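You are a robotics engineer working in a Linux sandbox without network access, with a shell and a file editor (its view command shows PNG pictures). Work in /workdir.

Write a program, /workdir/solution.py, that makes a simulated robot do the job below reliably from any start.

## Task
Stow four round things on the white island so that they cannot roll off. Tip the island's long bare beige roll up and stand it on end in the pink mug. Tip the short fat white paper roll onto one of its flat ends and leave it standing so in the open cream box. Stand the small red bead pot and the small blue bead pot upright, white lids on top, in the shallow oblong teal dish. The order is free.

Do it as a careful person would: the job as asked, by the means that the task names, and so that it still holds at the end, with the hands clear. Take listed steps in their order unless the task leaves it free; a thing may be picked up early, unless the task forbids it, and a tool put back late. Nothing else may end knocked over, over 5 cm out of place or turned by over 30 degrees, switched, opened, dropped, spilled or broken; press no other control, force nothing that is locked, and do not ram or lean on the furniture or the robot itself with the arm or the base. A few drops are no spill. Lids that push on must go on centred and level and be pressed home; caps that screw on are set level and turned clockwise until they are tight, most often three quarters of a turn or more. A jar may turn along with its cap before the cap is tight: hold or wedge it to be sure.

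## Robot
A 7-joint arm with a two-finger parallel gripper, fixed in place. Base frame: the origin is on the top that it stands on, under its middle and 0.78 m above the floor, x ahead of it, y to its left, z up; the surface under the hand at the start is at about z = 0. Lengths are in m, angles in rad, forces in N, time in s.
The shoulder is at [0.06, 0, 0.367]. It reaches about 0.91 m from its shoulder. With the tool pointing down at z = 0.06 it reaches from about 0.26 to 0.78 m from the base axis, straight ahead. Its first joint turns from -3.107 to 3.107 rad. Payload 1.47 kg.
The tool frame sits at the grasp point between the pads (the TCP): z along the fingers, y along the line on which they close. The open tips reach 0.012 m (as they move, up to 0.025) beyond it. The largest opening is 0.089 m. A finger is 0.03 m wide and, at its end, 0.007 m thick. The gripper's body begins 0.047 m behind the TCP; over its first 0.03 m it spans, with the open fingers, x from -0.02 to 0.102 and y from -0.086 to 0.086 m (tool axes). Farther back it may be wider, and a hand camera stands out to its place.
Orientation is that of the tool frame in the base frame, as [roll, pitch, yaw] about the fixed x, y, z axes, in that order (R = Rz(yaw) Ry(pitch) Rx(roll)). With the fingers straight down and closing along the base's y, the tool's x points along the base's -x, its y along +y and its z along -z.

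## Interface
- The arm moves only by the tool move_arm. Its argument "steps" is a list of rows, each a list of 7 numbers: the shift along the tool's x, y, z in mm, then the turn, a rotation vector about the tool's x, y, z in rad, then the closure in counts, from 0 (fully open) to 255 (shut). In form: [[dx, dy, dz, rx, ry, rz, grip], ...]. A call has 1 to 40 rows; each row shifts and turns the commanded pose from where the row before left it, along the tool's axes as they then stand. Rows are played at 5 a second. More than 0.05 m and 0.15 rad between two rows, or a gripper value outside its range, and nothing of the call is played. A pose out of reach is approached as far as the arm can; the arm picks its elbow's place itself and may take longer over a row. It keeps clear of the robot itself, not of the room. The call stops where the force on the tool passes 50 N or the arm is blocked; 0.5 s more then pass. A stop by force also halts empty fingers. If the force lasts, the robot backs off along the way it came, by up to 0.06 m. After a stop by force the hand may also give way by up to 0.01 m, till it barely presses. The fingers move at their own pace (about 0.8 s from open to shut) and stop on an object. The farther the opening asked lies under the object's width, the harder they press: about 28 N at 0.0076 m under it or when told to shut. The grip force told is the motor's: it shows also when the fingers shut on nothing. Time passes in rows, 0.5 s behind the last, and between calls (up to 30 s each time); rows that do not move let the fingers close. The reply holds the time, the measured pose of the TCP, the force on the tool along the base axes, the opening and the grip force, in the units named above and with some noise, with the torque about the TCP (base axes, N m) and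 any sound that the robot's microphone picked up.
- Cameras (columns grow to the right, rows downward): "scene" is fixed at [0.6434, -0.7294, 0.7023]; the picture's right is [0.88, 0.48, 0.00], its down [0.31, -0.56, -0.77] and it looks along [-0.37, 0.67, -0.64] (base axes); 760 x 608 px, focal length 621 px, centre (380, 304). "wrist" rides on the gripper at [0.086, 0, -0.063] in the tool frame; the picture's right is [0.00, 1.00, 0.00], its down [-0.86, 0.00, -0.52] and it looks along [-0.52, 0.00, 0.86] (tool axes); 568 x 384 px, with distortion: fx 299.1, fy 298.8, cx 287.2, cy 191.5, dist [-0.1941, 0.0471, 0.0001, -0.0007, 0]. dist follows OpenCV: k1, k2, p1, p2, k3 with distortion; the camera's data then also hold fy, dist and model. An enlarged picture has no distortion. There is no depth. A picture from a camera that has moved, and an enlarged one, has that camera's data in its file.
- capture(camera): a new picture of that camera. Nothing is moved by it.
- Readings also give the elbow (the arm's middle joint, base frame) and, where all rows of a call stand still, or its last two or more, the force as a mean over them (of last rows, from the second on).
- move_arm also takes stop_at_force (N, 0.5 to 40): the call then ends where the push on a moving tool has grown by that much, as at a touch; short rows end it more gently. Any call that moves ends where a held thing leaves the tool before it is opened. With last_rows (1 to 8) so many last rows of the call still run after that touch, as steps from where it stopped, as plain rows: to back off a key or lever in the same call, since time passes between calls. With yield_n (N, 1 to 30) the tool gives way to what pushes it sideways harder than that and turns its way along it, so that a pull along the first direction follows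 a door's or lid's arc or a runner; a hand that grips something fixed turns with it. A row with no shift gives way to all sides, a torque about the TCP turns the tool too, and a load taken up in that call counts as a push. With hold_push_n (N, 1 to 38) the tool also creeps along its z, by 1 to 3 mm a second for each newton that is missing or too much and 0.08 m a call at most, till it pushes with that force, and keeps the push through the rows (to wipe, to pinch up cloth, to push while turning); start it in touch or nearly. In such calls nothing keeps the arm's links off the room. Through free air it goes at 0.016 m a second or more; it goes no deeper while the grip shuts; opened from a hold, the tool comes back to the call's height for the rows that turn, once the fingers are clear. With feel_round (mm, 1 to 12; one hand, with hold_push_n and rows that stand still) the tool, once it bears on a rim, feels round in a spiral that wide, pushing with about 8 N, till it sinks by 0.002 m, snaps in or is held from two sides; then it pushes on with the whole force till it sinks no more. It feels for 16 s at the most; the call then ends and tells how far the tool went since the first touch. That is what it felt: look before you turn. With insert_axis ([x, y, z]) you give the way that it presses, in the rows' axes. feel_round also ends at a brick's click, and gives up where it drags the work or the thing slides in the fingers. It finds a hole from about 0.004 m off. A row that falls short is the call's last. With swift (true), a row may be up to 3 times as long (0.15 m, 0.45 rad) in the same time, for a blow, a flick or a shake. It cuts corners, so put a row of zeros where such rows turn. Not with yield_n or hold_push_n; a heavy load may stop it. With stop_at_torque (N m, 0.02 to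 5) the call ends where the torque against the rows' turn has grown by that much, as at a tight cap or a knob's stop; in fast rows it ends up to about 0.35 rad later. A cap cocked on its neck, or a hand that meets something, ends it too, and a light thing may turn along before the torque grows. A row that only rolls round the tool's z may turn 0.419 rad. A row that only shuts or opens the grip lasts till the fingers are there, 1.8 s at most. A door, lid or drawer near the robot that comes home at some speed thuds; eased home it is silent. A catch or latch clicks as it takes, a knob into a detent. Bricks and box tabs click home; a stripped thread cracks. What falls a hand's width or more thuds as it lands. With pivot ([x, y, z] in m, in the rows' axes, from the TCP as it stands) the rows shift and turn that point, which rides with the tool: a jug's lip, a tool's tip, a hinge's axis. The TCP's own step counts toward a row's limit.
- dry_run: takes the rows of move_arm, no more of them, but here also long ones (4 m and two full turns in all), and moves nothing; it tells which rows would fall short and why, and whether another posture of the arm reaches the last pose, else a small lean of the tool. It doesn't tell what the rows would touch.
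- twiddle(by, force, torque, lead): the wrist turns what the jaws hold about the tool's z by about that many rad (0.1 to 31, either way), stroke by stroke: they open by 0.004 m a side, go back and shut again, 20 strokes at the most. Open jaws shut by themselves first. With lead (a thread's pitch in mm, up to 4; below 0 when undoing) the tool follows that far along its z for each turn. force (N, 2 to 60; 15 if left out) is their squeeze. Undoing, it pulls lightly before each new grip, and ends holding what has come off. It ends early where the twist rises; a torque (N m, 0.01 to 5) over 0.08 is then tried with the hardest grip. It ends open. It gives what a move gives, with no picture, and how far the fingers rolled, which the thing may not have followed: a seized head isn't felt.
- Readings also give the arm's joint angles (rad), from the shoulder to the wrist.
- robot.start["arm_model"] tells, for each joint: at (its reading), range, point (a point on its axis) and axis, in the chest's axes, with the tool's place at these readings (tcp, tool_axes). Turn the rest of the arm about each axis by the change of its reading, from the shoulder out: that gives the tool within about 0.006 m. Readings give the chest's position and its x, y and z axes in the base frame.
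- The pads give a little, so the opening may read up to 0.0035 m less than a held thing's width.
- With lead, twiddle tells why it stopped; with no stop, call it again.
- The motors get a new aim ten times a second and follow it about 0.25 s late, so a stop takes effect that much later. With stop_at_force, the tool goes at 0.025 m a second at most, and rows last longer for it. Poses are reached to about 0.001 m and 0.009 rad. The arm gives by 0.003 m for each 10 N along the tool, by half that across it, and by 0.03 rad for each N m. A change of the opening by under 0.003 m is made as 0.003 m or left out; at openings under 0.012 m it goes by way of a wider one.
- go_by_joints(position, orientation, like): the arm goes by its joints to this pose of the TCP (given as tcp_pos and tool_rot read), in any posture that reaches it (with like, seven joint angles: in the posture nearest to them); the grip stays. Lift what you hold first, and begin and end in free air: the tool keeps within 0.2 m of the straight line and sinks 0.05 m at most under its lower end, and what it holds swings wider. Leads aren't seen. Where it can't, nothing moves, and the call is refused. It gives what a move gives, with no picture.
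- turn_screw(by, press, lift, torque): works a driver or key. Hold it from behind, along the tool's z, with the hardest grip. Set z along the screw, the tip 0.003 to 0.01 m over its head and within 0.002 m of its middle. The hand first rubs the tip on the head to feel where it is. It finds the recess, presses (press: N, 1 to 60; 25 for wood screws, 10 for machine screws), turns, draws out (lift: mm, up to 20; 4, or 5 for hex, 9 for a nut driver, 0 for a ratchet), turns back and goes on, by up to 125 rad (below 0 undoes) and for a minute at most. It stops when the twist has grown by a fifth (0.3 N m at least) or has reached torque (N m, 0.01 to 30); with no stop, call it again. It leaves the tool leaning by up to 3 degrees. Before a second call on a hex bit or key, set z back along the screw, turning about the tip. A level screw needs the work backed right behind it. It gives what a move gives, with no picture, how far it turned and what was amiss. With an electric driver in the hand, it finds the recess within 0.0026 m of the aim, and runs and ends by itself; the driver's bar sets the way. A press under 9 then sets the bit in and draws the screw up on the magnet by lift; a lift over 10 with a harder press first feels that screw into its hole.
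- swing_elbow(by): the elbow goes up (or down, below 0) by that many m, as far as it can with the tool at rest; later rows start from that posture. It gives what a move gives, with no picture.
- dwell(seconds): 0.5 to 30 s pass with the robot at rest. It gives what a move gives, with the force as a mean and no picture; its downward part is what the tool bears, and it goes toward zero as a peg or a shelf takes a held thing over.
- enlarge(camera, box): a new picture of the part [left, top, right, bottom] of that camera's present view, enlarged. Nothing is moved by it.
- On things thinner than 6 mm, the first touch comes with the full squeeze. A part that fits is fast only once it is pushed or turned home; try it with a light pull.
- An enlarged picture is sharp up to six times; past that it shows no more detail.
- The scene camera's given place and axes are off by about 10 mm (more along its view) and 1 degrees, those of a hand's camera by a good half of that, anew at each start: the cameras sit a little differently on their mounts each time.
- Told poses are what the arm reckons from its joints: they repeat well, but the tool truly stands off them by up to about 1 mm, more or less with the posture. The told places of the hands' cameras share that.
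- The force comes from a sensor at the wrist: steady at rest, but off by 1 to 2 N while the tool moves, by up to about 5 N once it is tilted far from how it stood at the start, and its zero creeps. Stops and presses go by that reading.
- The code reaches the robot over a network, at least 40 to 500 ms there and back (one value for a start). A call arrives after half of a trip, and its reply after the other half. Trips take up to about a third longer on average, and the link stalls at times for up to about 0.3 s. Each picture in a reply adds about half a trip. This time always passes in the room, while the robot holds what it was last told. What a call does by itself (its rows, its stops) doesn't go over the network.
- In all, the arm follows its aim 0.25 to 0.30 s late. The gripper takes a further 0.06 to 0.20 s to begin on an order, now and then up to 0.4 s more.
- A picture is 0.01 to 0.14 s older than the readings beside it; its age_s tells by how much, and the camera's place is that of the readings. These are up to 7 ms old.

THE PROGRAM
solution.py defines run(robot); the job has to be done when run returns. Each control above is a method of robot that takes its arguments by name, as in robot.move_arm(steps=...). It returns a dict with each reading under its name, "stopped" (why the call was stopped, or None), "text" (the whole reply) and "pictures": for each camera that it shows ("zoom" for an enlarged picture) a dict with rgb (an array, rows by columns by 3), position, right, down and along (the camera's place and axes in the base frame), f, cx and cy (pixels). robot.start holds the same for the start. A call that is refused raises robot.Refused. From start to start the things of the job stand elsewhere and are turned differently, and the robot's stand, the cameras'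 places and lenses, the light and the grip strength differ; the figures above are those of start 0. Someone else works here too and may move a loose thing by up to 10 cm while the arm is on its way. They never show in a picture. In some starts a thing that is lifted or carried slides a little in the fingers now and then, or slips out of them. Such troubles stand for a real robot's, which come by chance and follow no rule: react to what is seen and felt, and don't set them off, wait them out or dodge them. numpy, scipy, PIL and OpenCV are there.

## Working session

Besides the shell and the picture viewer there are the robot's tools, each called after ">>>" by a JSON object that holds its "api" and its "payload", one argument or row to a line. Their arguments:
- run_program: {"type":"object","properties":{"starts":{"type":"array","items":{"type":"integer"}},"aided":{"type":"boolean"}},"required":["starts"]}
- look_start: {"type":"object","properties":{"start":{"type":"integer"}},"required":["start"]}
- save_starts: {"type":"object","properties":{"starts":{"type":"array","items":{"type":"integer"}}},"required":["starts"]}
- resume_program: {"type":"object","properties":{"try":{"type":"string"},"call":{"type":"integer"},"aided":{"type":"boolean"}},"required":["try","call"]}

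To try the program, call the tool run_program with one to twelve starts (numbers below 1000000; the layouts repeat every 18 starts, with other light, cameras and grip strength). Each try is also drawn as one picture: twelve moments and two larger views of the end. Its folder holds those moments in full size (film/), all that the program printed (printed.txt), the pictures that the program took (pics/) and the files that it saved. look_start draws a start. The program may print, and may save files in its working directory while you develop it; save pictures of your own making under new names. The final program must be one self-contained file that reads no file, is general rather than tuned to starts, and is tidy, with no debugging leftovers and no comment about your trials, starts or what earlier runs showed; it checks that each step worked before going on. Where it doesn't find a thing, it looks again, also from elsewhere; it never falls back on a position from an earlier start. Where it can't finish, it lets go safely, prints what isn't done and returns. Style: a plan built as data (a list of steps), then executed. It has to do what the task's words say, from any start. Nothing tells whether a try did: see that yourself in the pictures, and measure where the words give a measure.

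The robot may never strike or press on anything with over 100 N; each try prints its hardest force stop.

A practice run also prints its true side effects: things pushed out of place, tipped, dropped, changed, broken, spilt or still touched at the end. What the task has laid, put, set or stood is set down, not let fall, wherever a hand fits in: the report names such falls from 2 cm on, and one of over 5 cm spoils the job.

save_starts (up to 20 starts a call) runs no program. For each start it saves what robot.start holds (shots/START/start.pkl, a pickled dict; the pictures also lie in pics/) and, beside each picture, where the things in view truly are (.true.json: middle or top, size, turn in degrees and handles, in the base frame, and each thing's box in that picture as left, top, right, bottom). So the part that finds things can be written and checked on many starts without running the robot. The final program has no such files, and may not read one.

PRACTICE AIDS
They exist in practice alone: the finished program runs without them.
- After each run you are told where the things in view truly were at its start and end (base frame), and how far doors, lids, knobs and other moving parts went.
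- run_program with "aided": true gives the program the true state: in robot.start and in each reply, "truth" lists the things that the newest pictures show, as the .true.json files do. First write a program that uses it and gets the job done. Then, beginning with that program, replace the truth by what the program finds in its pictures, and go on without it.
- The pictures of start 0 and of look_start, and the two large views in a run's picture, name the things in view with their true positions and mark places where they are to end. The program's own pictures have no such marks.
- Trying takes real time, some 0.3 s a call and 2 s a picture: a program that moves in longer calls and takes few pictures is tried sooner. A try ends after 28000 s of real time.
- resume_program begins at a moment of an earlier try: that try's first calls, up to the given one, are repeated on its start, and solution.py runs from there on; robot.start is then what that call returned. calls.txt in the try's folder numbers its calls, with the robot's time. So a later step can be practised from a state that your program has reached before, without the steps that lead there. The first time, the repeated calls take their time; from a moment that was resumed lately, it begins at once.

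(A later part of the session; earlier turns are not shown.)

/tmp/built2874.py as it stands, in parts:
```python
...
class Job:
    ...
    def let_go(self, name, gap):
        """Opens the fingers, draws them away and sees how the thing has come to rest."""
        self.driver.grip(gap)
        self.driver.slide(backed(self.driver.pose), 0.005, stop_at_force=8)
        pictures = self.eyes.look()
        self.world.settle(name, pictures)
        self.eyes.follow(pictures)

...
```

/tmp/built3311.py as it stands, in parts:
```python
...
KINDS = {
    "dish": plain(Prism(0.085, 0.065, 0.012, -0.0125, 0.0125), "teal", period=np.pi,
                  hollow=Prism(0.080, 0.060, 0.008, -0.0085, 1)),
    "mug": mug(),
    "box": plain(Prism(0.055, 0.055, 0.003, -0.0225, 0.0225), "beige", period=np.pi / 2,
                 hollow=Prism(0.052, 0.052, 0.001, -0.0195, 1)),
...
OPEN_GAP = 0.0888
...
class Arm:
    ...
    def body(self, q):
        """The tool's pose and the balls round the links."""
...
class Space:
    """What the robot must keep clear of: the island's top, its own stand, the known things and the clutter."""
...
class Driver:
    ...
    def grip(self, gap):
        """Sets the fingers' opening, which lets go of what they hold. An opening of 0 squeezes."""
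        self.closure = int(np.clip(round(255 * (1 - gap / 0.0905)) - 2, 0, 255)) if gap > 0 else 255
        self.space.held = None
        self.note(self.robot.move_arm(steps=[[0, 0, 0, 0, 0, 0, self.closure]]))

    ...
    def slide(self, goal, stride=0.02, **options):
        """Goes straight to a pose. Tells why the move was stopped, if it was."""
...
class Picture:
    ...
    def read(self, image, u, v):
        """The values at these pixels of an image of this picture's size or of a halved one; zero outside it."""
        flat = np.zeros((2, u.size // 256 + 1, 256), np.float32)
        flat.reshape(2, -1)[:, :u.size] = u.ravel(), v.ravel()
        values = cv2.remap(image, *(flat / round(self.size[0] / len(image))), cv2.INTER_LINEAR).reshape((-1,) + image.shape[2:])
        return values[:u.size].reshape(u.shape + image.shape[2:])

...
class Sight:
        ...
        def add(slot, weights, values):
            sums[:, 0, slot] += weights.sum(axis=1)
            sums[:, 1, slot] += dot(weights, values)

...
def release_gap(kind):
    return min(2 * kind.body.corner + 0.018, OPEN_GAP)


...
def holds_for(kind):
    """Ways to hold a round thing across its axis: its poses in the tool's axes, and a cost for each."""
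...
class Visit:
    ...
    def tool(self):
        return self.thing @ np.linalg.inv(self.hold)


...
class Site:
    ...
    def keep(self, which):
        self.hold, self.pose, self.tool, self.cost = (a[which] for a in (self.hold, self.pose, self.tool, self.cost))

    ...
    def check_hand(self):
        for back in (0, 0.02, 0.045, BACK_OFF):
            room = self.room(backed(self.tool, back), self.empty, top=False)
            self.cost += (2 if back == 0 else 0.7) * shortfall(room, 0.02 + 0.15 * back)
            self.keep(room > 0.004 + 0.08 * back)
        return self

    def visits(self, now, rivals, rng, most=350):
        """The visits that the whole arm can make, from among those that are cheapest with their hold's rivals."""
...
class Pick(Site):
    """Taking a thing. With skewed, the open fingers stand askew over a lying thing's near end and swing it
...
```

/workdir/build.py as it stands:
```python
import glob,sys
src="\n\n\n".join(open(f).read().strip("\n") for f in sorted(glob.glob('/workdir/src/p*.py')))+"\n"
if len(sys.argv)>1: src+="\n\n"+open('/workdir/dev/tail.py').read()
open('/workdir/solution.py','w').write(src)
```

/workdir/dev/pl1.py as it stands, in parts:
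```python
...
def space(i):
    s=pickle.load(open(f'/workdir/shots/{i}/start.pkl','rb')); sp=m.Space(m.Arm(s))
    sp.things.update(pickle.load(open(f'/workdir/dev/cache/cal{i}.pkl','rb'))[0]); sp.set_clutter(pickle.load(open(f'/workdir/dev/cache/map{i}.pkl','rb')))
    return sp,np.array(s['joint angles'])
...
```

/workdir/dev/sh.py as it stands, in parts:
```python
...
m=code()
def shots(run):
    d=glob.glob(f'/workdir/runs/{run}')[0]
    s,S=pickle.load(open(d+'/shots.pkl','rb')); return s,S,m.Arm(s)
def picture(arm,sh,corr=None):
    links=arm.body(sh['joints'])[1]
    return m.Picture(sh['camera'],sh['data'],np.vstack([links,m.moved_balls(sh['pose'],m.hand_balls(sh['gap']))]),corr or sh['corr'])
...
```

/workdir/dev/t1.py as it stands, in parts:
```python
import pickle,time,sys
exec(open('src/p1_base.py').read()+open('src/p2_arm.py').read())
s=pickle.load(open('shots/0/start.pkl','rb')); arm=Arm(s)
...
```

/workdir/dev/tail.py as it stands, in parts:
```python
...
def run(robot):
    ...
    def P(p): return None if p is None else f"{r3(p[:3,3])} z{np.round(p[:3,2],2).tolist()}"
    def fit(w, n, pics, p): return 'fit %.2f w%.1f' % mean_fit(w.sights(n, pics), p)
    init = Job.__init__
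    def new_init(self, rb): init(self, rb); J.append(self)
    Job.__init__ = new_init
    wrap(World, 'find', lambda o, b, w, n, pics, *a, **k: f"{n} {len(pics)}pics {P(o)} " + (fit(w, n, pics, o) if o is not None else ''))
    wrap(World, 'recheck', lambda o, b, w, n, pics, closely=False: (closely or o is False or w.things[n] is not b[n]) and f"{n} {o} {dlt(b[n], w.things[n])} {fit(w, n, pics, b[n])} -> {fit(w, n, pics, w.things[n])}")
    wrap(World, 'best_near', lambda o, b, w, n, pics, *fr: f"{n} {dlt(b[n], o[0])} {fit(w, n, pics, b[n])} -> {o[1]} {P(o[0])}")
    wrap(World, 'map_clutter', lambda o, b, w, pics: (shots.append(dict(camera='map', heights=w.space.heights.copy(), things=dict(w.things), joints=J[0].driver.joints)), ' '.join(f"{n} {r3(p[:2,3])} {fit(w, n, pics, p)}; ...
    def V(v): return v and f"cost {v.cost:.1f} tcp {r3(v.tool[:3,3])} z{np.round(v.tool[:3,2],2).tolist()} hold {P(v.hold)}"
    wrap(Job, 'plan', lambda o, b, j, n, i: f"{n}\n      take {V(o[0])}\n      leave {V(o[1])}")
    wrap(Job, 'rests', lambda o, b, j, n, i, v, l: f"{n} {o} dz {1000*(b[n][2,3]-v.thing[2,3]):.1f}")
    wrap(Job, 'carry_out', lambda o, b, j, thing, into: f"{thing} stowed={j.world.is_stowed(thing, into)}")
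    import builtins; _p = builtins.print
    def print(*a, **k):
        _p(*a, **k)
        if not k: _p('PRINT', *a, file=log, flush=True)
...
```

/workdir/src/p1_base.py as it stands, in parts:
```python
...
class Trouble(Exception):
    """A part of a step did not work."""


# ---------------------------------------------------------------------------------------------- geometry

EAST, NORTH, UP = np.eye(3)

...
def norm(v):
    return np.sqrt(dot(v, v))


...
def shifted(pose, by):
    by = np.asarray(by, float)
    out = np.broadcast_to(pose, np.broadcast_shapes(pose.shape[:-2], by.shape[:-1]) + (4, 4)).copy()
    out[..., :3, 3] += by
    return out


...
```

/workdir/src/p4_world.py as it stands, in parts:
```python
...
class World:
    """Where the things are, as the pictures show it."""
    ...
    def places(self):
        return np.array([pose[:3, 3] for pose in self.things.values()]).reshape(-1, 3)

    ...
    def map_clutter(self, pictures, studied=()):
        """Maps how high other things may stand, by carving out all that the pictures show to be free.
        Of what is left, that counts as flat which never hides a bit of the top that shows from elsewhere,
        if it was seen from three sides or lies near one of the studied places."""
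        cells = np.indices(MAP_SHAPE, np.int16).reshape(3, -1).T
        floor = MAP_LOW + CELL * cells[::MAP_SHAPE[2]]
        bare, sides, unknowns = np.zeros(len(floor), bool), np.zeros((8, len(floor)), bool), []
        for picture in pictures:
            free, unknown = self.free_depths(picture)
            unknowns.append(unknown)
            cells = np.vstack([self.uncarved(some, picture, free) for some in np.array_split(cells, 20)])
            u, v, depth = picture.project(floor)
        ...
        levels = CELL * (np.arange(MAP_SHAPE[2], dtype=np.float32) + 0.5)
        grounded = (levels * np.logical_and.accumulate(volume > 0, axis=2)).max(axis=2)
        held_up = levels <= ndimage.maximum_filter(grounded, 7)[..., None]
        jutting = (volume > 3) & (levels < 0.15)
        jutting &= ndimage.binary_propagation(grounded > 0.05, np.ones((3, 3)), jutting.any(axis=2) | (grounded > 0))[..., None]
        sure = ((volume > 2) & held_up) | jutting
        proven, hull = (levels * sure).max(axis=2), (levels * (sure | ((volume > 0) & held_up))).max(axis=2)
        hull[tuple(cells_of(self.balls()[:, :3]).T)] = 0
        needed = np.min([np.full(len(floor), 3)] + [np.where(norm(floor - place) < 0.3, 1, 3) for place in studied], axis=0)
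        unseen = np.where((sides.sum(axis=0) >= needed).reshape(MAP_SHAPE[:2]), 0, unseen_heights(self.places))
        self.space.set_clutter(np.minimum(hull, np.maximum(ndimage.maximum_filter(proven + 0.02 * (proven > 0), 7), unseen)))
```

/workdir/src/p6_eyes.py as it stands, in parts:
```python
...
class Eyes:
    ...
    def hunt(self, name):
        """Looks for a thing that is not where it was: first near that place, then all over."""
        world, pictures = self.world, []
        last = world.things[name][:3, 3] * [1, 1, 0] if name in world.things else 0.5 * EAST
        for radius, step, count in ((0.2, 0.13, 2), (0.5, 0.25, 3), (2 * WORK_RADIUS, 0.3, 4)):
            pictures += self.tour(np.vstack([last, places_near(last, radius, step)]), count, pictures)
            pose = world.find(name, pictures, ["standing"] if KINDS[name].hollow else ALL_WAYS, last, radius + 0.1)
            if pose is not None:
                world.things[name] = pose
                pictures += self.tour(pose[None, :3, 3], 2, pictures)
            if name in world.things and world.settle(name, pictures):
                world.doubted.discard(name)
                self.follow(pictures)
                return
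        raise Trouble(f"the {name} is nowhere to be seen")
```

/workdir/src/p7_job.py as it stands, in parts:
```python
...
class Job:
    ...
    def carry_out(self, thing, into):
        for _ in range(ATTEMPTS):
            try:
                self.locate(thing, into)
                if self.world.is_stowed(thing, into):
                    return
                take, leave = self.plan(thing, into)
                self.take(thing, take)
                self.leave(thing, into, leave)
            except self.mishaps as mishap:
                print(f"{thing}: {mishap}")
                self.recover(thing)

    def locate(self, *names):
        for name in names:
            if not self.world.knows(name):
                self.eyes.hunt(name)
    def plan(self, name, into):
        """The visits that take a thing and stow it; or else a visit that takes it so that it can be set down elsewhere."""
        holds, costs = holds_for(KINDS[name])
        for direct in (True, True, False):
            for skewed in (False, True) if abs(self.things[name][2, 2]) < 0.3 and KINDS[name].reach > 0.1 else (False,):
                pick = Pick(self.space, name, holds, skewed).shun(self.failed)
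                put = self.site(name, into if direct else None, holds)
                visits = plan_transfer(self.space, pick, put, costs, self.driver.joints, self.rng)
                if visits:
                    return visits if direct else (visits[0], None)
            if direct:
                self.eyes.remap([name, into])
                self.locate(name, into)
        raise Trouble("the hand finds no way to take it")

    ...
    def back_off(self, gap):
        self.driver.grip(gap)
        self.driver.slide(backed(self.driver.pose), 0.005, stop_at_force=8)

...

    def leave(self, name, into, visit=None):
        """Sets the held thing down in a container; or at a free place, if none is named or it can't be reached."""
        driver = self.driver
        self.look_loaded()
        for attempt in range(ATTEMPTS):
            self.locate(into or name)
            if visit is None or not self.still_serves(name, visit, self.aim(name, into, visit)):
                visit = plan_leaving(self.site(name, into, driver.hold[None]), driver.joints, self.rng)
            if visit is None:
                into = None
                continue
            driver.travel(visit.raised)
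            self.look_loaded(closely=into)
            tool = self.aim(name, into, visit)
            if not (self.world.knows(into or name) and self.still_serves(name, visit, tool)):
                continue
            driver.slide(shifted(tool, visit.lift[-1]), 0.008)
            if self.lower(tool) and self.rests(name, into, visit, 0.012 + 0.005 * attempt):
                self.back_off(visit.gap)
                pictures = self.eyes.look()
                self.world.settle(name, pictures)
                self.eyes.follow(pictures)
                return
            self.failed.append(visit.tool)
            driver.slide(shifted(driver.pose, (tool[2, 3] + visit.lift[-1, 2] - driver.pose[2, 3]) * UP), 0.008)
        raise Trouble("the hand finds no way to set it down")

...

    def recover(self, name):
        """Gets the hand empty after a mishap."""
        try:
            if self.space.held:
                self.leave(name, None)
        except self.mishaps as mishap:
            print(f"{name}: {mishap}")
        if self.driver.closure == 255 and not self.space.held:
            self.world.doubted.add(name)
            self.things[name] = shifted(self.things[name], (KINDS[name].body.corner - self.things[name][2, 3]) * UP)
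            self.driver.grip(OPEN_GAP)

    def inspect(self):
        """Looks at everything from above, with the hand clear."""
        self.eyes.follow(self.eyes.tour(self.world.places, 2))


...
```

View /workdir/pics/w.png

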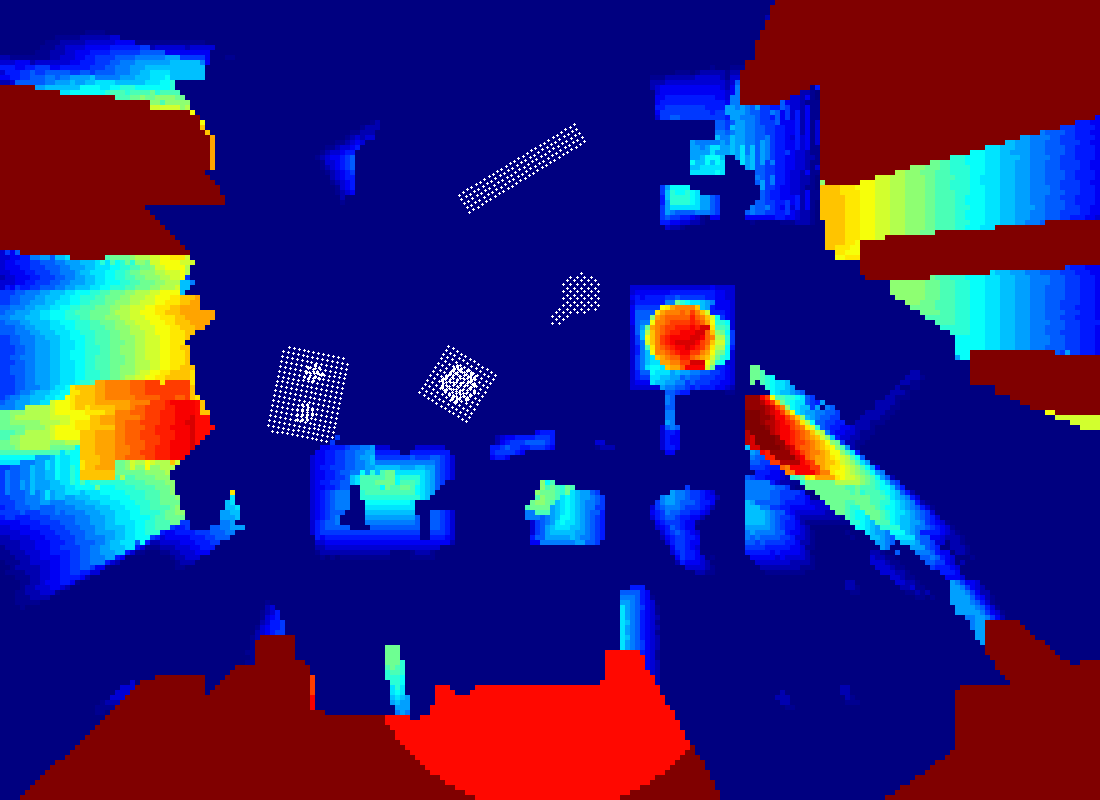

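```bash
cd /workdir/dev && cat > p4.py <<'EOF'
from sh import *
import pickle
s,S,arm=shots('011_start3')
ks=[i for i,x in enumerate(S) if x['camera']=='map']
for k in ks[:3]:
    mp=S[k]
    al=[x for x in S[:k] if x['camera']!='map' and x['where'][-1] in('survey','remap')]
    sp=m.Space(arm); sp.things.update(mp['things']); w=m.World(sp); w.corrections.update(al[-1]['corr'])
    pics=[picture(arm,x,w.corrections) for x in al]
    w.map_clutter(pics)
    name='long roll'
    holds,costs=m.holds_for(m.KINDS[name])
    p=m.Pick(sp,name,holds,True); n0=len(p.cost); p.keep(np.isfinite(p.cost)); n1=len(p.cost); p.check_hand(); n2=len(p.cost)
    v=p.visits(mp['joints'],costs,np.random.default_rng(0))
    print(len(pics),n0,n1,n2,len(v))
for h,x in sorted(v,key=lambda a:a[1].cost)[:60:6]: print(round(x.cost,2),x.tool[:3,3].round(3),x.tool[:3,2].round(2),x.tool[:3,1].round(2),x.hold[:3,3].round(3),x.hold[:3,2].round(2), np.degrees(np.arccos(abs(x.thing[:3,2]@sp.things[name][:3,2]))).round())
EOF
python3 p4.py
```

```text
10 18 18 7 24
14 18 18 18 73
18 18 18 18 73
2.24 [0.83  0.156 0.03 ] [ 0.62 -0.45 -0.64] [-0.58 -0.81 -0.  ] [0.078 0.    0.108] [-0.64  0.   -0.77] 23.0
2.41 [0.829 0.151 0.032] [ 0.57 -0.29 -0.77] [-0.45 -0.89 -0.  ] [0.093 0.    0.093] [-0.77  0.   -0.64] 32.0
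2.61 [0.827 0.152 0.03 ] [ 0.68 -0.35 -0.64] [-0.45 -0.89 -0.  ] [0.078 0.    0.108] [-0.64  0.   -0.77] 32.0
2.79 [0.83  0.149 0.034] [ 0.49 -0.15 -0.86] [0.45 0.89 0.1 ] [-0.106  0.     0.076] [ 0.87  0.   -0.5 ] 32.0
2.94 [0.831 0.155 0.032] [ 0.52 -0.37 -0.77] [-0.58 -0.81 -0.  ] [0.093 0.    0.093] [-0.77  0.   -0.64] 23.0
3.05 [0.855 0.138 0.03 ] [ 0.68 -0.35 -0.64] [-0.45 -0.89 -0.  ] [0.058 0.    0.084] [-0.64  0.   -0.77] 32.0
3.17 [0.829 0.151 0.032] [ 0.57 -0.29 -0.77] [-0.45 -0.89 -0.  ] [0.093 0.    0.093] [-0.77  0.   -0.64] 32.0
3.3 [0.832 0.153 0.034] [ 0.46 -0.22 -0.86] [0.58 0.81 0.1 ] [-0.106  0.     0.076] [ 0.87  0.   -0.5 ] 23.0
3.4 [0.854 0.138 0.028] [ 0.77 -0.39 -0.5 ] [-0.45 -0.89 -0.  ] [0.045 0.    0.093] [-0.5   0.   -0.87] 32.0
3.63 [0.855 0.138 0.03 ] [ 0.68 -0.35 -0.64] [-0.45 -0.89 -0.  ] [0.058 0.    0.084] [-0.64  0.   -0.77] 32.0
```

```bash
cd /workdir && python3 - <<'EOF'
p='src/p4_world.py'; s=open(p).read()
s=s.replace("if it was seen from three sides or lies near one of the studied places.","if it was seen from three sides, or from two near the studied places.")
s=s.replace("np.where(norm(floor - place) < 0.3, 1, 3)","np.where(norm(floor - place) < 0.3, 2, 3)")
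open(p,'w').write(s)
p='src/p1_base.py'; s=open(p).read()
s=s.replace('''    """A part of a step did not work."""
''','''    """A part of a step did not work."""


class Impasse(Trouble):
    """A step cannot be done as things stand."""
''')
open(p,'w').write(s)
p='src/p6_eyes.py'; s=open(p).read()
s=s.replace('raise Trouble(f"the {name} is nowhere','raise Impasse(f"the {name} is nowhere')
open(p,'w').write(s)
p='src/p7_job.py'; s=open(p).read()
s=s.replace('raise Trouble("the hand finds no way to take it")','raise Impasse("the hand finds no way to take it")')
s=s.replace('''                self.recover(thing)

''','''                self.recover(thing)
                if isinstance(mishap, Impasse):
                    return

''')
old=s[s.index('    def recover(self, name):'):s.index('    def inspect(self):')]
new='''    def let_go(self, name):
        """Lowers the held thing where it is till it touches down, and leaves it there."""
        self.driver.slide(shifted(self.driver.pose, -self.things[name][2, 3] * UP), 0.005, stop_at_force=4)
        self.back_off(release_gap(KINDS[name]))
        self.world.doubted.add(name)

    def recover(self, name):
        """Gets the hand empty after a mishap."""
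        for remedy in (self.leave, self.let_go):
            try:
                if self.space.held:
                    remedy(name)
            except self.mishaps as mishap:
                print(f"{name}: {mishap}")
        if self.driver.closure == 255 and not self.space.held:
            self.world.doubted.add(name)
            self.things[name] = shifted(self.things[name], (KINDS[name].body.corner - self.things[name][2, 3]) * UP)
            self.driver.grip(OPEN_GAP)

'''
s=s.replace(old,new).replace("def leave(self, name, into, visit=None):","def leave(self, name, into=None, visit=None):")
open(p,'w').write(s)
EOF
python3 build.py dev
```

```text
(no output)
```

>>> {"api": "run_program", "payload": {
  "starts": [3,11,8,9,10],
  "aided": true
}}

```text
start 3: the program ran to its end; ended at 300 s after 189 calls; force stops 0; side effects: none; picture: runs/013_start3/film.png
truly, at the start (base frame, m): bracelet roll middle [0.908, 0.052, 0.021], turned 121.0 degrees; mug middle [0.642, -0.053, 0.048], turned 134.0 degrees; till roll middle [0.656, 0.104, 0.033], turned -56.0 degrees; small gift box middle [0.476, 0.181, 0.023], turned -122.0 degrees; sealed bead pot middle [0.694, 0.224, 0.032], turned 81.0 degrees; sorting dish middle [0.457, 0.478, 0.013], turned 169.0 degrees; sealed bead pot middle [0.596, 0.336, 0.032], turned 108.0 degrees; sunglasses middle [0.36, 0.052, 0.024], turned -78.0 degrees; hat stretcher block middle [0.57, -0.296, 0.182], slid to 0.0 (shut -0.022, open 0.0); earring holder middle [0.348, -0.11, 0.02], turned -100.0 degrees; hat stretcher crank middle [0.377, -0.245, 0.032], turned to 0.0 degrees (shut 0.0, open 360.0); small gift box lid middle [0.2, -0.04, 0.039], turned -96.0 degrees; bangle middle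 [0.29, 0.244, 0.013], turned -146.0 degrees; small gift box middle [0.2, -0.04, 0.023], turned -96.0 degrees
truly, at the end (base frame, m): bracelet roll middle [0.654, -0.069, 0.142], turned 165.0 degrees; mug middle [0.642, -0.053, 0.048], turned 134.0 degrees; till roll middle [0.478, 0.18, 0.044], turned 142.0 degrees; small gift box middle [0.476, 0.181, 0.023], turned -122.0 degrees; sealed bead pot middle [0.492, 0.472, 0.037], turned 94.0 degrees; sorting dish middle [0.457, 0.478, 0.013], turned 169.0 degrees; sealed bead pot middle [0.416, 0.486, 0.037], turned 131.0 degrees; bangle middle [0.292, 0.411, 0.013], turned -142.0 degrees
truly, parts that move: hat stretcher block slides from -22 (shut) to 0 (open) mm: 0 at the start, 0 to 0 on the way, 0 at the end; hat stretcher crank turns from 0 (shut) to 360 (open) degrees: 0 at the start, 0 to 0 on the way, 0 at the end
blue pot: it is not between the fingers
long roll: the fingers have not closed on it
long roll: the fingers have not closed on it
end 300 s, cpu 76 pics 80 MB 381

start 11: the program ran to its end; ended at 301 s after 167 calls; force stops 0; side effects: none; picture: runs/013_start11/film.png
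truly, at the start (base frame, m): bracelet roll middle [0.707, -0.555, 0.021], turned -97.0 degrees; mug middle [0.478, -0.357, 0.048], turned 156.0 degrees; till roll middle [0.595, -0.283, 0.033], turned 167.0 degrees; small gift box middle [0.496, -0.17, 0.023], turned -35.0 degrees; sealed bead pot middle [0.664, -0.193, 0.032], turned 15.0 degrees; sorting dish middle [0.624, -0.046, 0.013], turned 61.0 degrees; sealed bead pot middle [0.866, -0.014, 0.032], turned -113.0 degrees; bangle middle [0.412, 0.123, 0.013], turned 117.0 degrees; bangle middle [0.474, 0.184, 0.013], turned 162.0 degrees; bangle middle [0.353, 0.062, 0.013], turned 110.0 degrees; bangle tray middle [0.445, 0.092, 0.013], turned -135.0 degrees; bangle middle [0.478, 0.061, 0.013], turned -153.0 degrees; bangle middle [0.533, 0.12, 0.013], turned 173.0 degrees; bangle middle [0.413, 0.003, 0.013], turned 169.0 degrees
truly, at the end (base frame, m): bracelet roll middle [0.492, -0.36, 0.142], turned 172.0 degrees; mug middle [0.478, -0.357, 0.048], turned 156.0 degrees; till roll middle [0.495, -0.17, 0.044], turned -179.0 degrees; small gift box middle [0.496, -0.17, 0.023], turned -35.0 degrees; sealed bead pot middle [0.643, -0.011, 0.037], turned 36.0 degrees; sorting dish middle [0.624, -0.046, 0.013], turned 61.0 degrees; sealed bead pot middle [0.601, -0.067, 0.037], turned -57.0 degrees; bangle middle [0.533, 0.12, 0.013], turned 173.0 degrees; bangle middle [0.478, 0.061, 0.013], turned -153.0 degrees; bangle middle [0.413, 0.003, 0.013], turned 169.0 degrees; bangle tray middle [0.445, 0.092, 0.013], turned -135.0 degrees; bangle middle [0.474, 0.184, 0.013], turned 162.0 degrees; bangle middle [0.412, 0.123, 0.013], turned 117.0 degrees; bangle middle [0.353, 0.062, 0.013], turned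 110.0 degrees
truly, parts that move: hat stretcher block slides from -22 (shut) to 0 (open) mm: 0 at the start, 0 to 0 on the way, 0 at the end; hat stretcher crank turns from 0 (shut) to 360 (open) degrees: 0 at the start, 0 to 0 on the way, 0 at the end
long roll: the fingers have not closed on it
end 300 s, cpu 73 pics 70 MB 396

start 8: the program ran to its end; ended at 162 s after 92 calls; force stops 0; side effects: none; picture: runs/013_start8/film.png
truly, at the start (base frame, m): bracelet roll middle [0.043, -0.239, 0.021], turned -146.0 degrees; mug middle [0.019, 0.332, 0.048], turned -95.0 degrees; till roll middle [0.31, 0.105, 0.033], turned 175.0 degrees; small gift box middle [0.198, 0.25, 0.023], turned 12.0 degrees; sealed bead pot middle [0.305, 0.19, 0.032], turned -41.0 degrees; sorting dish middle [0.439, 0.303, 0.013], turned -180.0 degrees; sealed bead pot middle [0.497, 0.062, 0.032], turned 107.0 degrees; sunglasses middle [0.105, 0.399, 0.024], turned -178.0 degrees; bangle middle [0.294, 0.46, 0.013], turned 124.0 degrees; bangle middle [0.382, 0.455, 0.013], turned 162.0 degrees; bangle middle [0.294, 0.543, 0.013], turned 65.0 degrees; bangle tray middle [0.38, 0.5, 0.013], turned 180.0 degrees; bangle middle [0.378, 0.546, 0.013], turned 72.0 degrees; bangle middle [0.462, 0.458, 0.013], turned 128.0 degrees; small gift box lid middle [0.01, 0.55, 0.039], turned 174.0 degrees; small gift box middle [0.01, 0.55, 0.023], turned 174.0 degrees
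truly, at the end (base frame, m): bracelet roll middle [0.043, -0.239, 0.021], turned -146.0 degrees; mug middle [0.019, 0.332, 0.048], turned -95.0 degrees; till roll middle [0.31, 0.105, 0.033], turned 175.0 degrees; small gift box middle [0.198, 0.25, 0.023], turned 12.0 degrees; sealed bead pot middle [0.412, 0.295, 0.037], turned -38.0 degrees; sorting dish middle [0.439, 0.303, 0.013], turned -180.0 degrees; sealed bead pot middle [0.476, 0.306, 0.037], turned 119.0 degrees; small gift box lid middle [0.01, 0.55, 0.039], turned 174.0 degrees; small gift box middle [0.01, 0.55, 0.023], turned 174.0 degrees; tagging gun middle [-0.249, 0.558, 0.014], turned -160.0 degrees; tagging gun trigger middle [-0.242, 0.569, 0.014], slid to -0.0 (shut 0.0, open 0.01)
truly, parts that move: hat stretcher block slides from -22 (shut) to 0 (open) mm: 0 at the start, 0 to 0 on the way, 0 at the end; hat stretcher crank turns from 0 (shut) to 360 (open) degrees: 0 at the start, 0 to 0 on the way, 0 at the end; tagging gun trigger slides from 0 (shut) to 10 (open) mm: -0 at the start, -0 to -0 on the way, -0 at the end; snap press lever turns from 0 (shut) to 48 (open) degrees: -0 at the start, -0 to -0 on the way, -0 at the end; snap press ram slides from 0 (shut) to 40 (open) mm: -0 at the start, -0 to -0 on the way, -0 at the end
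py", line 1656, in carry_out
    take, leave = self.plan(thing, into)
                  ~~~~~~~~~^^^^^^^^^^^^^
  File "solution.py", line 1853, in g
    try: out = f(*a, **k)
               ~^^^^^^^^^
  File "solution.py", line 1681, in plan
    self.eyes.remap([name, into])
    ~~~~~~~~~~~~~~~^^^^^^^^^^^^^^
  File "solution.py", line 1599, in remap
    self.world.map_clutter(self.album, places)
    ~~~~~~~~~~~~~~~~~~~~~~^^^^^^^^^^^^^^^^^^^^
  File "solution.py", line 1855, in g
    s = show(out, before, *a, **k)
TypeError: run.<locals>.<lambda>() takes 4 positional arguments but 5 were given

end 162 s, cpu 63 pics 41 MB 430

start 9: the program ran to its end; ended at 242 s after 144 calls; force stops 0; side effects: none; picture: runs/013_start9/film.png
truly, at the start (base frame, m): bracelet roll middle [0.451, -0.703, 0.021], turned 133.0 degrees; mug middle [0.54, -0.512, 0.048], turned -72.0 degrees; till roll middle [0.539, -0.226, 0.033], turned 139.0 degrees; small gift box middle [0.373, -0.286, 0.023], turned 46.0 degrees; sealed bead pot middle [0.767, -0.204, 0.032], turned -26.0 degrees; sorting dish middle [0.618, -0.099, 0.013], turned 49.0 degrees; sealed bead pot middle [0.735, -0.021, 0.032], turned -107.0 degrees; sunglasses middle [0.291, -0.218, 0.024], turned -123.0 degrees; bangle middle [0.377, -0.033, 0.013], turned 169.0 degrees; earring holder middle [0.169, -0.324, 0.02], turned -145.0 degrees; bangle middle [0.443, 0.026, 0.013], turned -153.0 degrees; small gift box lid middle [0.113, -0.17, 0.039], turned -141.0 degrees; bangle middle [0.318, 0.026, 0.013], turned 110.0 degrees; bangle tray middle [0.41, 0.057, 0.013], turned -135.0 degrees; small gift box middle [0.113, -0.17, 0.023], turned -141.0 degrees
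truly, at the end (base frame, m): bracelet roll middle [0.533, -0.495, 0.142], turned 30.0 degrees; mug middle [0.54, -0.512, 0.048], turned -72.0 degrees; till roll middle [0.372, -0.283, 0.044], turned 118.0 degrees; small gift box middle [0.373, -0.286, 0.023], turned 46.0 degrees; sealed bead pot middle [0.644, -0.069, 0.037], turned 5.0 degrees; sorting dish middle [0.618, -0.099, 0.013], turned 49.0 degrees; sealed bead pot middle [0.59, -0.13, 0.037], turned -87.0 degrees; hat stretcher block middle [0.194, -0.612, 0.182], slid to 0.0 (shut -0.022, open 0.0); sunglasses middle [0.291, -0.218, 0.024], turned -123.0 degrees; earring holder middle [0.169, -0.324, 0.02], turned -145.0 degrees; hat stretcher crank middle [0.094, -0.44, 0.032], turned to 0.0 degrees (shut 0.0, open 360.0)
truly, parts that move: hat stretcher block slides from -22 (shut) to 0 (open) mm: 0 at the start, 0 to 0 on the way, 0 at the end; hat stretcher crank turns from 0 (shut) to 360 (open) degrees: 0 at the start, 0 to 0 on the way, 0 at the end; snap press lever turns from 0 (shut) to 48 (open) degrees: -0 at the start, -0 to -0 on the way, -0 at the end; hat stretcher nut slides from -1 (shut) to 26 (open) mm: 0 at the start, 0 to 0 on the way, 0 at the end
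end 241 s, cpu 66 pics 62 MB 369

start 10: the program ran to its end; ended at 269 s after 157 calls; force stops 0; side effects: none; picture: runs/013_start10/film.png
truly, at the start (base frame, m): bracelet roll middle [0.008, 0.299, 0.021], turned -157.0 degrees; mug middle [0.374, 0.582, 0.048], turned 175.0 degrees; till roll middle [0.181, 0.476, 0.033], turned 3.0 degrees; small gift box middle [0.36, 0.376, 0.023], turned 80.0 degrees; sealed bead pot middle [0.33, 0.2, 0.032], turned -26.0 degrees; sorting dish middle [0.39, -0.075, 0.013], turned -169.0 degrees; sealed bead pot middle [0.316, 0.07, 0.032], turned 140.0 degrees; hat stretcher block middle [0.38, 0.746, 0.182], slid to 0.0 (shut -0.022, open 0.0)
truly, at the end (base frame, m): bracelet roll middle [0.391, 0.591, 0.142], turned -7.0 degrees; mug middle [0.374, 0.582, 0.048], turned 175.0 degrees; till roll middle [0.359, 0.378, 0.044], turned 121.0 degrees; small gift box middle [0.36, 0.376, 0.023], turned 80.0 degrees; sealed bead pot middle [0.353, -0.081, 0.037], turned -79.0 degrees; sorting dish middle [0.39, -0.075, 0.013], turned -169.0 degrees; sealed bead pot middle [0.425, -0.067, 0.037], turned 45.0 degrees
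truly, parts that move: hat stretcher block slides from -22 (shut) to 0 (open) mm: 0 at the start, 0 to 0 on the way, 0 at the end; hat stretcher crank turns from 0 (shut) to 360 (open) degrees: 0 at the start, 0 to 0 on the way, 0 at the end; snap press lever turns from 0 (shut) to 48 (open) degrees: -0 at the start, -0 to -0 on the way, -0 at the end
blue pot: it is not between the fingers
end 269 s, cpu 77 pics 68 MB 393
```

```bash
cd /workdir && sed -i "s/lambda o, b, w, pics: (shots.append/lambda o, b, w, pics, *st: (shots.append/" dev/tail.py; cat > dev/lg.sh <<'EOF'
#!/bin/sh
# lg.sh RUN FROM TO
grep -v " pic \|go_by\|find " /workdir/runs/$1/log.txt | sed -n "/$2/,/$3/p" | sed 's/ cpu *[0-9]* */ /; s/move_arm/mv/; s/{} //; s/stop_at_force/saf/; s/\(\.[0-9][0-9][0-9]\)[0-9]*/\1/g' | cut -c1-${4:-170}
EOF
chmod +x dev/lg.sh; dev/lg.sh 013_start3 "plan long" "best_near"; dev/lg.sh 013_start11 "plan long" "best_near" | head -32
```

```text
 208.9 plan long roll
      take cost 2.3 tcp [0.832, 0.153, 0.034] z[0.46, -0.22, -0.86] hold [-0.106, 0.0, 0.076] z[0.87, 0.0, -0.5]
      leave cost 0.4 tcp [0.644, -0.064, 0.271] z[0.84, -0.22, -0.5] hold [-0.106, 0.0, 0.076] z[0.87, 0.0, -0.5]
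 208.9 mv 1 tcp [0.545, 0.141, 0.134] F [-0.7, 0.4, -0.4] gap 0.087   
 215.9 recheck long roll True d[1, -2, 0] a0.2 fit 0.70 w2.0 -> fit 0.73 w2.0
 215.9 mv 1 tcp [0.792, 0.17, 0.11] F [-0.5, -0.5, -0.2] gap 0.087   
 217.4 mv 18 {'saf': 5} tcp [0.833, 0.15, 0.033] F [-0.2, -0.9, -0.3] gap 0.087   
 221.6 mv 1 tcp [0.834, 0.151, 0.034] F [-0.3, -0.5, 0.4] gap 0.049   
 224.6 mv 1 tcp [0.834, 0.151, 0.034] F [-0.3, -0.7, 0.4] gap 0.088   
 225.8 mv 18 {'saf': 8} tcp [0.793, 0.171, 0.112] F [0.3, -0.8, -0.1] gap 0.088   
 230.0 recheck long roll True d[15, 6, 0] a6.0 fit 0.15 w2.0 -> fit 0.72 w2.0
PRINT long roll: the fingers have not closed on it
 230.0 plan long roll
      take cost 3.0 tcp [0.838, 0.15, 0.032] z[0.56, -0.32, -0.77] hold [-0.093, 0.0, 0.093] z[0.77, 0.0, -0.64]
      leave cost 0.3 tcp [0.645, -0.065, 0.273] z[0.74, -0.2, -0.64] hold [-0.093, 0.0, 0.093] z[0.77, 0.0, -0.64]
 230.0 mv 1 tcp [0.793, 0.17, 0.111] F [0.5, -0.7, 0.0] gap 0.088   
 233.3 recheck long roll True d[0, 0, 0] a0.0 fit 0.64 w2.0 -> fit 0.64 w2.0
 233.3 mv 1 tcp [0.788, 0.178, 0.101] F [-0.1, -0.6, -0.3] gap 0.088   
 234.7 mv 18 {'saf': 5} tcp [0.837, 0.15, 0.031] F [0.2, -0.9, -0.2] gap 0.088   
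 238.9 mv 1 tcp [0.838, 0.15, 0.031] F [-0.4, -1.3, 1.6] gap 0.048   
 241.8 mv 1 tcp [0.837, 0.15, 0.031] F [-0.1, -1.2, -0.6] gap 0.087   
 243.2 mv 18 {'saf': 8} tcp [0.787, 0.179, 0.1] F [0.2, -1.0, 0.0] gap 0.087   
 247.4 recheck long roll True d[11, 1, 0] a6.9 fit 0.14 w2.0 -> fit 0.58 w2.0
PRINT long roll: the fingers have not closed on it
 247.4 plan long roll
      take cost 3.0 tcp [0.866, 0.128, 0.03] z[0.7, -0.3, -0.64] hold [0.058, 0.0, 0.084] z[-0.64, 0.0, -0.77]
      leave cost 0.2 tcp [0.658, -0.058, 0.243] z[-0.17, -0.62, -0.77] hold [0.058, 0.0, 0.084] z[-0.64, 0.0, -0.77]
 247.4 mv 1 tcp [0.787, 0.179, 0.1] F [0.1, -1.1, 0.2] gap 0.087   
 256.0 recheck long roll True d[-3, 3, 0] a0.2 fit 0.80 w1.7 -> fit 0.87 w1.7
 256.0 mv 1 tcp [0.8, 0.157, 0.088] F [-0.3, -1.1, -0.6] gap 0.087   
 257.5 mv 18 {'saf': 5} tcp [0.863, 0.131, 0.03] F [0.0, -0.4, 0.2] gap 0.087   
 261.8 mv 1 tcp [0.863, 0.13, 0.03] F [0.2, -0.5, 0.2] gap 0.041   
 264.0 mv 2 tcp [0.862, 0.131, 0.044] F [0.3, -1.3, -0.6] gap 0.041   
 265.0 mv 3 tcp [0.863, 0.131, 0.062] F [0.1, -0.7, -0.7] gap 0.041   
 266.4 mv 7 tcp [0.862, 0.13, 0.11] F [0.4, -0.9, -0.7] gap 0.041   
 268.6 best_near long roll d[-4, 2, 0] a0.0 fit 0.58 w0.8 -> 0.767 [0.951, 0.092, 0.101] z[-0.92, 0.39, -0.0]
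 207.8 plan long roll
      take cost 1.7 tcp [0.714, -0.421, 0.032] z[0.08, -0.64, -0.77] hold [-0.093, 0.0, 0.093] z[0.77, 0.0, -0.64]
      leave cost 0.1 tcp [0.486, -0.37, 0.273] z[0.54, 0.54, -0.64] hold [-0.093, 0.0, 0.093] z[0.77, 0.0, -0.64]
 207.8 mv 1 tcp [0.424, -0.241, 0.106] F [3.1, -0.1, -1.2] gap 0.087   
 222.5 recheck long roll True d[0, -1, 0] a0.3 fit 0.69 w2.0 -> fit 0.72 w2.0
 222.5 mv 1 tcp [0.706, -0.365, 0.102] F [1.0, 0.4, 0.0] gap 0.087   
 224.7 mv 19 {'saf': 5} tcp [0.712, -0.421, 0.032] F [0.8, 0.3, 0.3] gap 0.087   
 229.3 mv 1 tcp [0.713, -0.421, 0.033] F [0.7, 0.3, 0.5] gap 0.046   
 232.7 mv 1 tcp [0.713, -0.421, 0.033] F [0.9, 0.4, -0.1] gap 0.087   
 234.3 mv 18 {'saf': 8} tcp [0.706, -0.365, 0.102] F [1.0, 0.0, -0.1] gap 0.087   
 238.7 recheck long roll True d[-17, 3, 0] a0.0 fit 0.11 w2.0 -> fit 0.75 w2.0
PRINT long roll: the fingers have not closed on it
 238.7 plan long roll
      take cost 1.4 tcp [0.699, -0.426, 0.035] z[0.18, -0.2, -0.96] hold [-0.12, 0.0, 0.036] z[0.98, 0.0, -0.17]
      leave cost 0.4 tcp [0.48, -0.366, 0.267] z[0.95, 0.25, -0.17] hold [-0.12, 0.0, 0.036] z[0.98, 0.0, -0.17]
 238.7 mv 1 tcp [0.706, -0.365, 0.102] F [0.9, 0.2, -0.1] gap 0.069   
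 244.4 recheck long roll True d[0, -4, 0] a0.3 fit 0.73 w2.0 -> fit 0.80 w2.0
 244.4 mv 1 tcp [0.684, -0.413, 0.122] F [0.8, -0.5, 0.0] gap 0.069   
 247.5 mv 19 {'saf': 5} tcp [0.699, -0.428, 0.036] F [0.6, -0.5, -0.1] gap 0.069   
 252.1 mv 1 tcp [0.7, -0.428, 0.036] F [0.7, -0.8, 0.5] gap 0.041   
 255.4 mv 2 tcp [0.701, -0.429, 0.05] F [1.1, -0.2, -0.4] gap 0.041   
 256.6 mv 2 tcp [0.701, -0.43, 0.065] F [0.6, -0.3, -0.4] gap 0.041   
 257.8 mv 7 tcp [0.7, -0.429, 0.115] F [1.1, -0.3, -0.5] gap 0.041   
 260.0 best_near long roll d[0, -1, -2] a1.1 fit 0.61 w1.2 -> 0.737 [0.687, -0.555, 0.097] z[0.13, 0.99, 0.02]
```

```bash
cd /workdir && dev/lg.sh 013_start3 "plan blue" "PRINT" | head -14; dev/lg.sh 013_start10 "plan blue" "PRINT" | head -16
```

```text
 106.5 plan blue pot
      take cost 0.1 tcp [0.596, 0.337, 0.056] z[0.32, -0.12, -0.94] hold [0.006, 0.0, 0.023] z[-0.34, 0.0, -0.94]
      leave cost 0.0 tcp [0.415, 0.487, 0.06] z[0.34, -0.0, -0.94] hold [0.006, 0.0, 0.023] z[-0.34, 0.0, -0.94]
 106.5 mv 1 tcp [0.458, 0.472, 0.146] F [0.2, -0.4, -0.5] gap 0.063   
 113.0 recheck blue pot True d[0, 0, 0] a0.0 fit 0.77 w1.9 -> fit 0.79 w1.9
 113.0 mv 1 tcp [0.568, 0.347, 0.141] F [-0.2, -0.8, 0.0] gap 0.063   
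 115.3 mv 19 {'saf': 5} tcp [0.594, 0.337, 0.054] F [-0.1, -0.9, 0.1] gap 0.063   
 119.7 recheck blue pot True d[-62, 22, 0] a0.0 fit 0.00 w1.7 -> fit 0.42 w1.0
 119.7 mv 1 tcp [0.594, 0.337, 0.055] F [-0.3, -1.0, 0.0] gap 0.063   
 121.4 mv 18 {'saf': 8} tcp [0.566, 0.348, 0.139] F [-0.6, -0.5, -0.4] gap 0.063   
PRINT blue pot: it is not between the fingers
 125.6 plan blue pot
      take cost 0.2 tcp [0.535, 0.358, 0.04] z[0.0, -0.0, -1.0] hold [0.0, 0.0, 0.008] z[-0.0, 0.0, -1.0]
      leave cost 0.1 tcp [0.417, 0.487, 0.044] z[0.0, -0.0, -1.0] hold [0.0, 0.0, 0.008] z[-0.0, 0.0, -1.0]
 107.8 plan blue pot
      take cost 0.1 tcp [0.316, 0.071, 0.056] z[-0.34, -0.01, -0.94] hold [0.006, 0.0, 0.023] z[-0.34, 0.0, -0.94]
      leave cost 0.1 tcp [0.43, -0.065, 0.06] z[-0.34, 0.0, -0.94] hold [0.006, 0.0, 0.023] z[-0.34, 0.0, -0.94]
 107.8 mv 1 tcp [0.384, -0.08, 0.147] F [0.3, -0.1, 0.4] gap 0.063   
 114.8 recheck blue pot True d[0, 0, 0] a0.0 fit 0.77 w1.1 -> fit 0.80 w1.1
 114.8 mv 1 tcp [0.347, 0.072, 0.141] F [0.3, -0.1, 0.3] gap 0.063   
 116.4 mv 19 {'saf': 5} tcp [0.316, 0.071, 0.055] F [0.3, -0.1, 0.2] gap 0.063   
 120.9 recheck blue pot True d[-24, 67, 0] a0.0 fit 0.00 w1.0 -> fit 0.98 w0.2
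 120.9 mv 1 tcp [0.316, 0.072, 0.056] F [0.0, 0.1, 0.2] gap 0.063   
 122.6 mv 18 {'saf': 8} tcp [0.347, 0.072, 0.14] F [0.0, -0.1, 0.3] gap 0.063   
PRINT blue pot: it is not between the fingers
 126.9 plan blue pot
      take cost 0.2 tcp [0.29, 0.139, 0.048] z[0.01, -0.34, -0.94] hold [0.004, 0.0, 0.015] z[-0.34, 0.0, -0.94]
      leave cost 0.2 tcp [0.43, -0.065, 0.052] z[-0.34, 0.0, -0.94] hold [0.004, 0.0, 0.015] z[-0.34, 0.0, -0.94]
 126.9 mv 1 tcp [0.346, 0.072, 0.14] F [0.0, 0.1, 0.2] gap 0.063   
 133.2 recheck blue pot True d[2, -3, 0] a0.0 fit 0.53 w1.7 -> fit 0.71 w1.7
```

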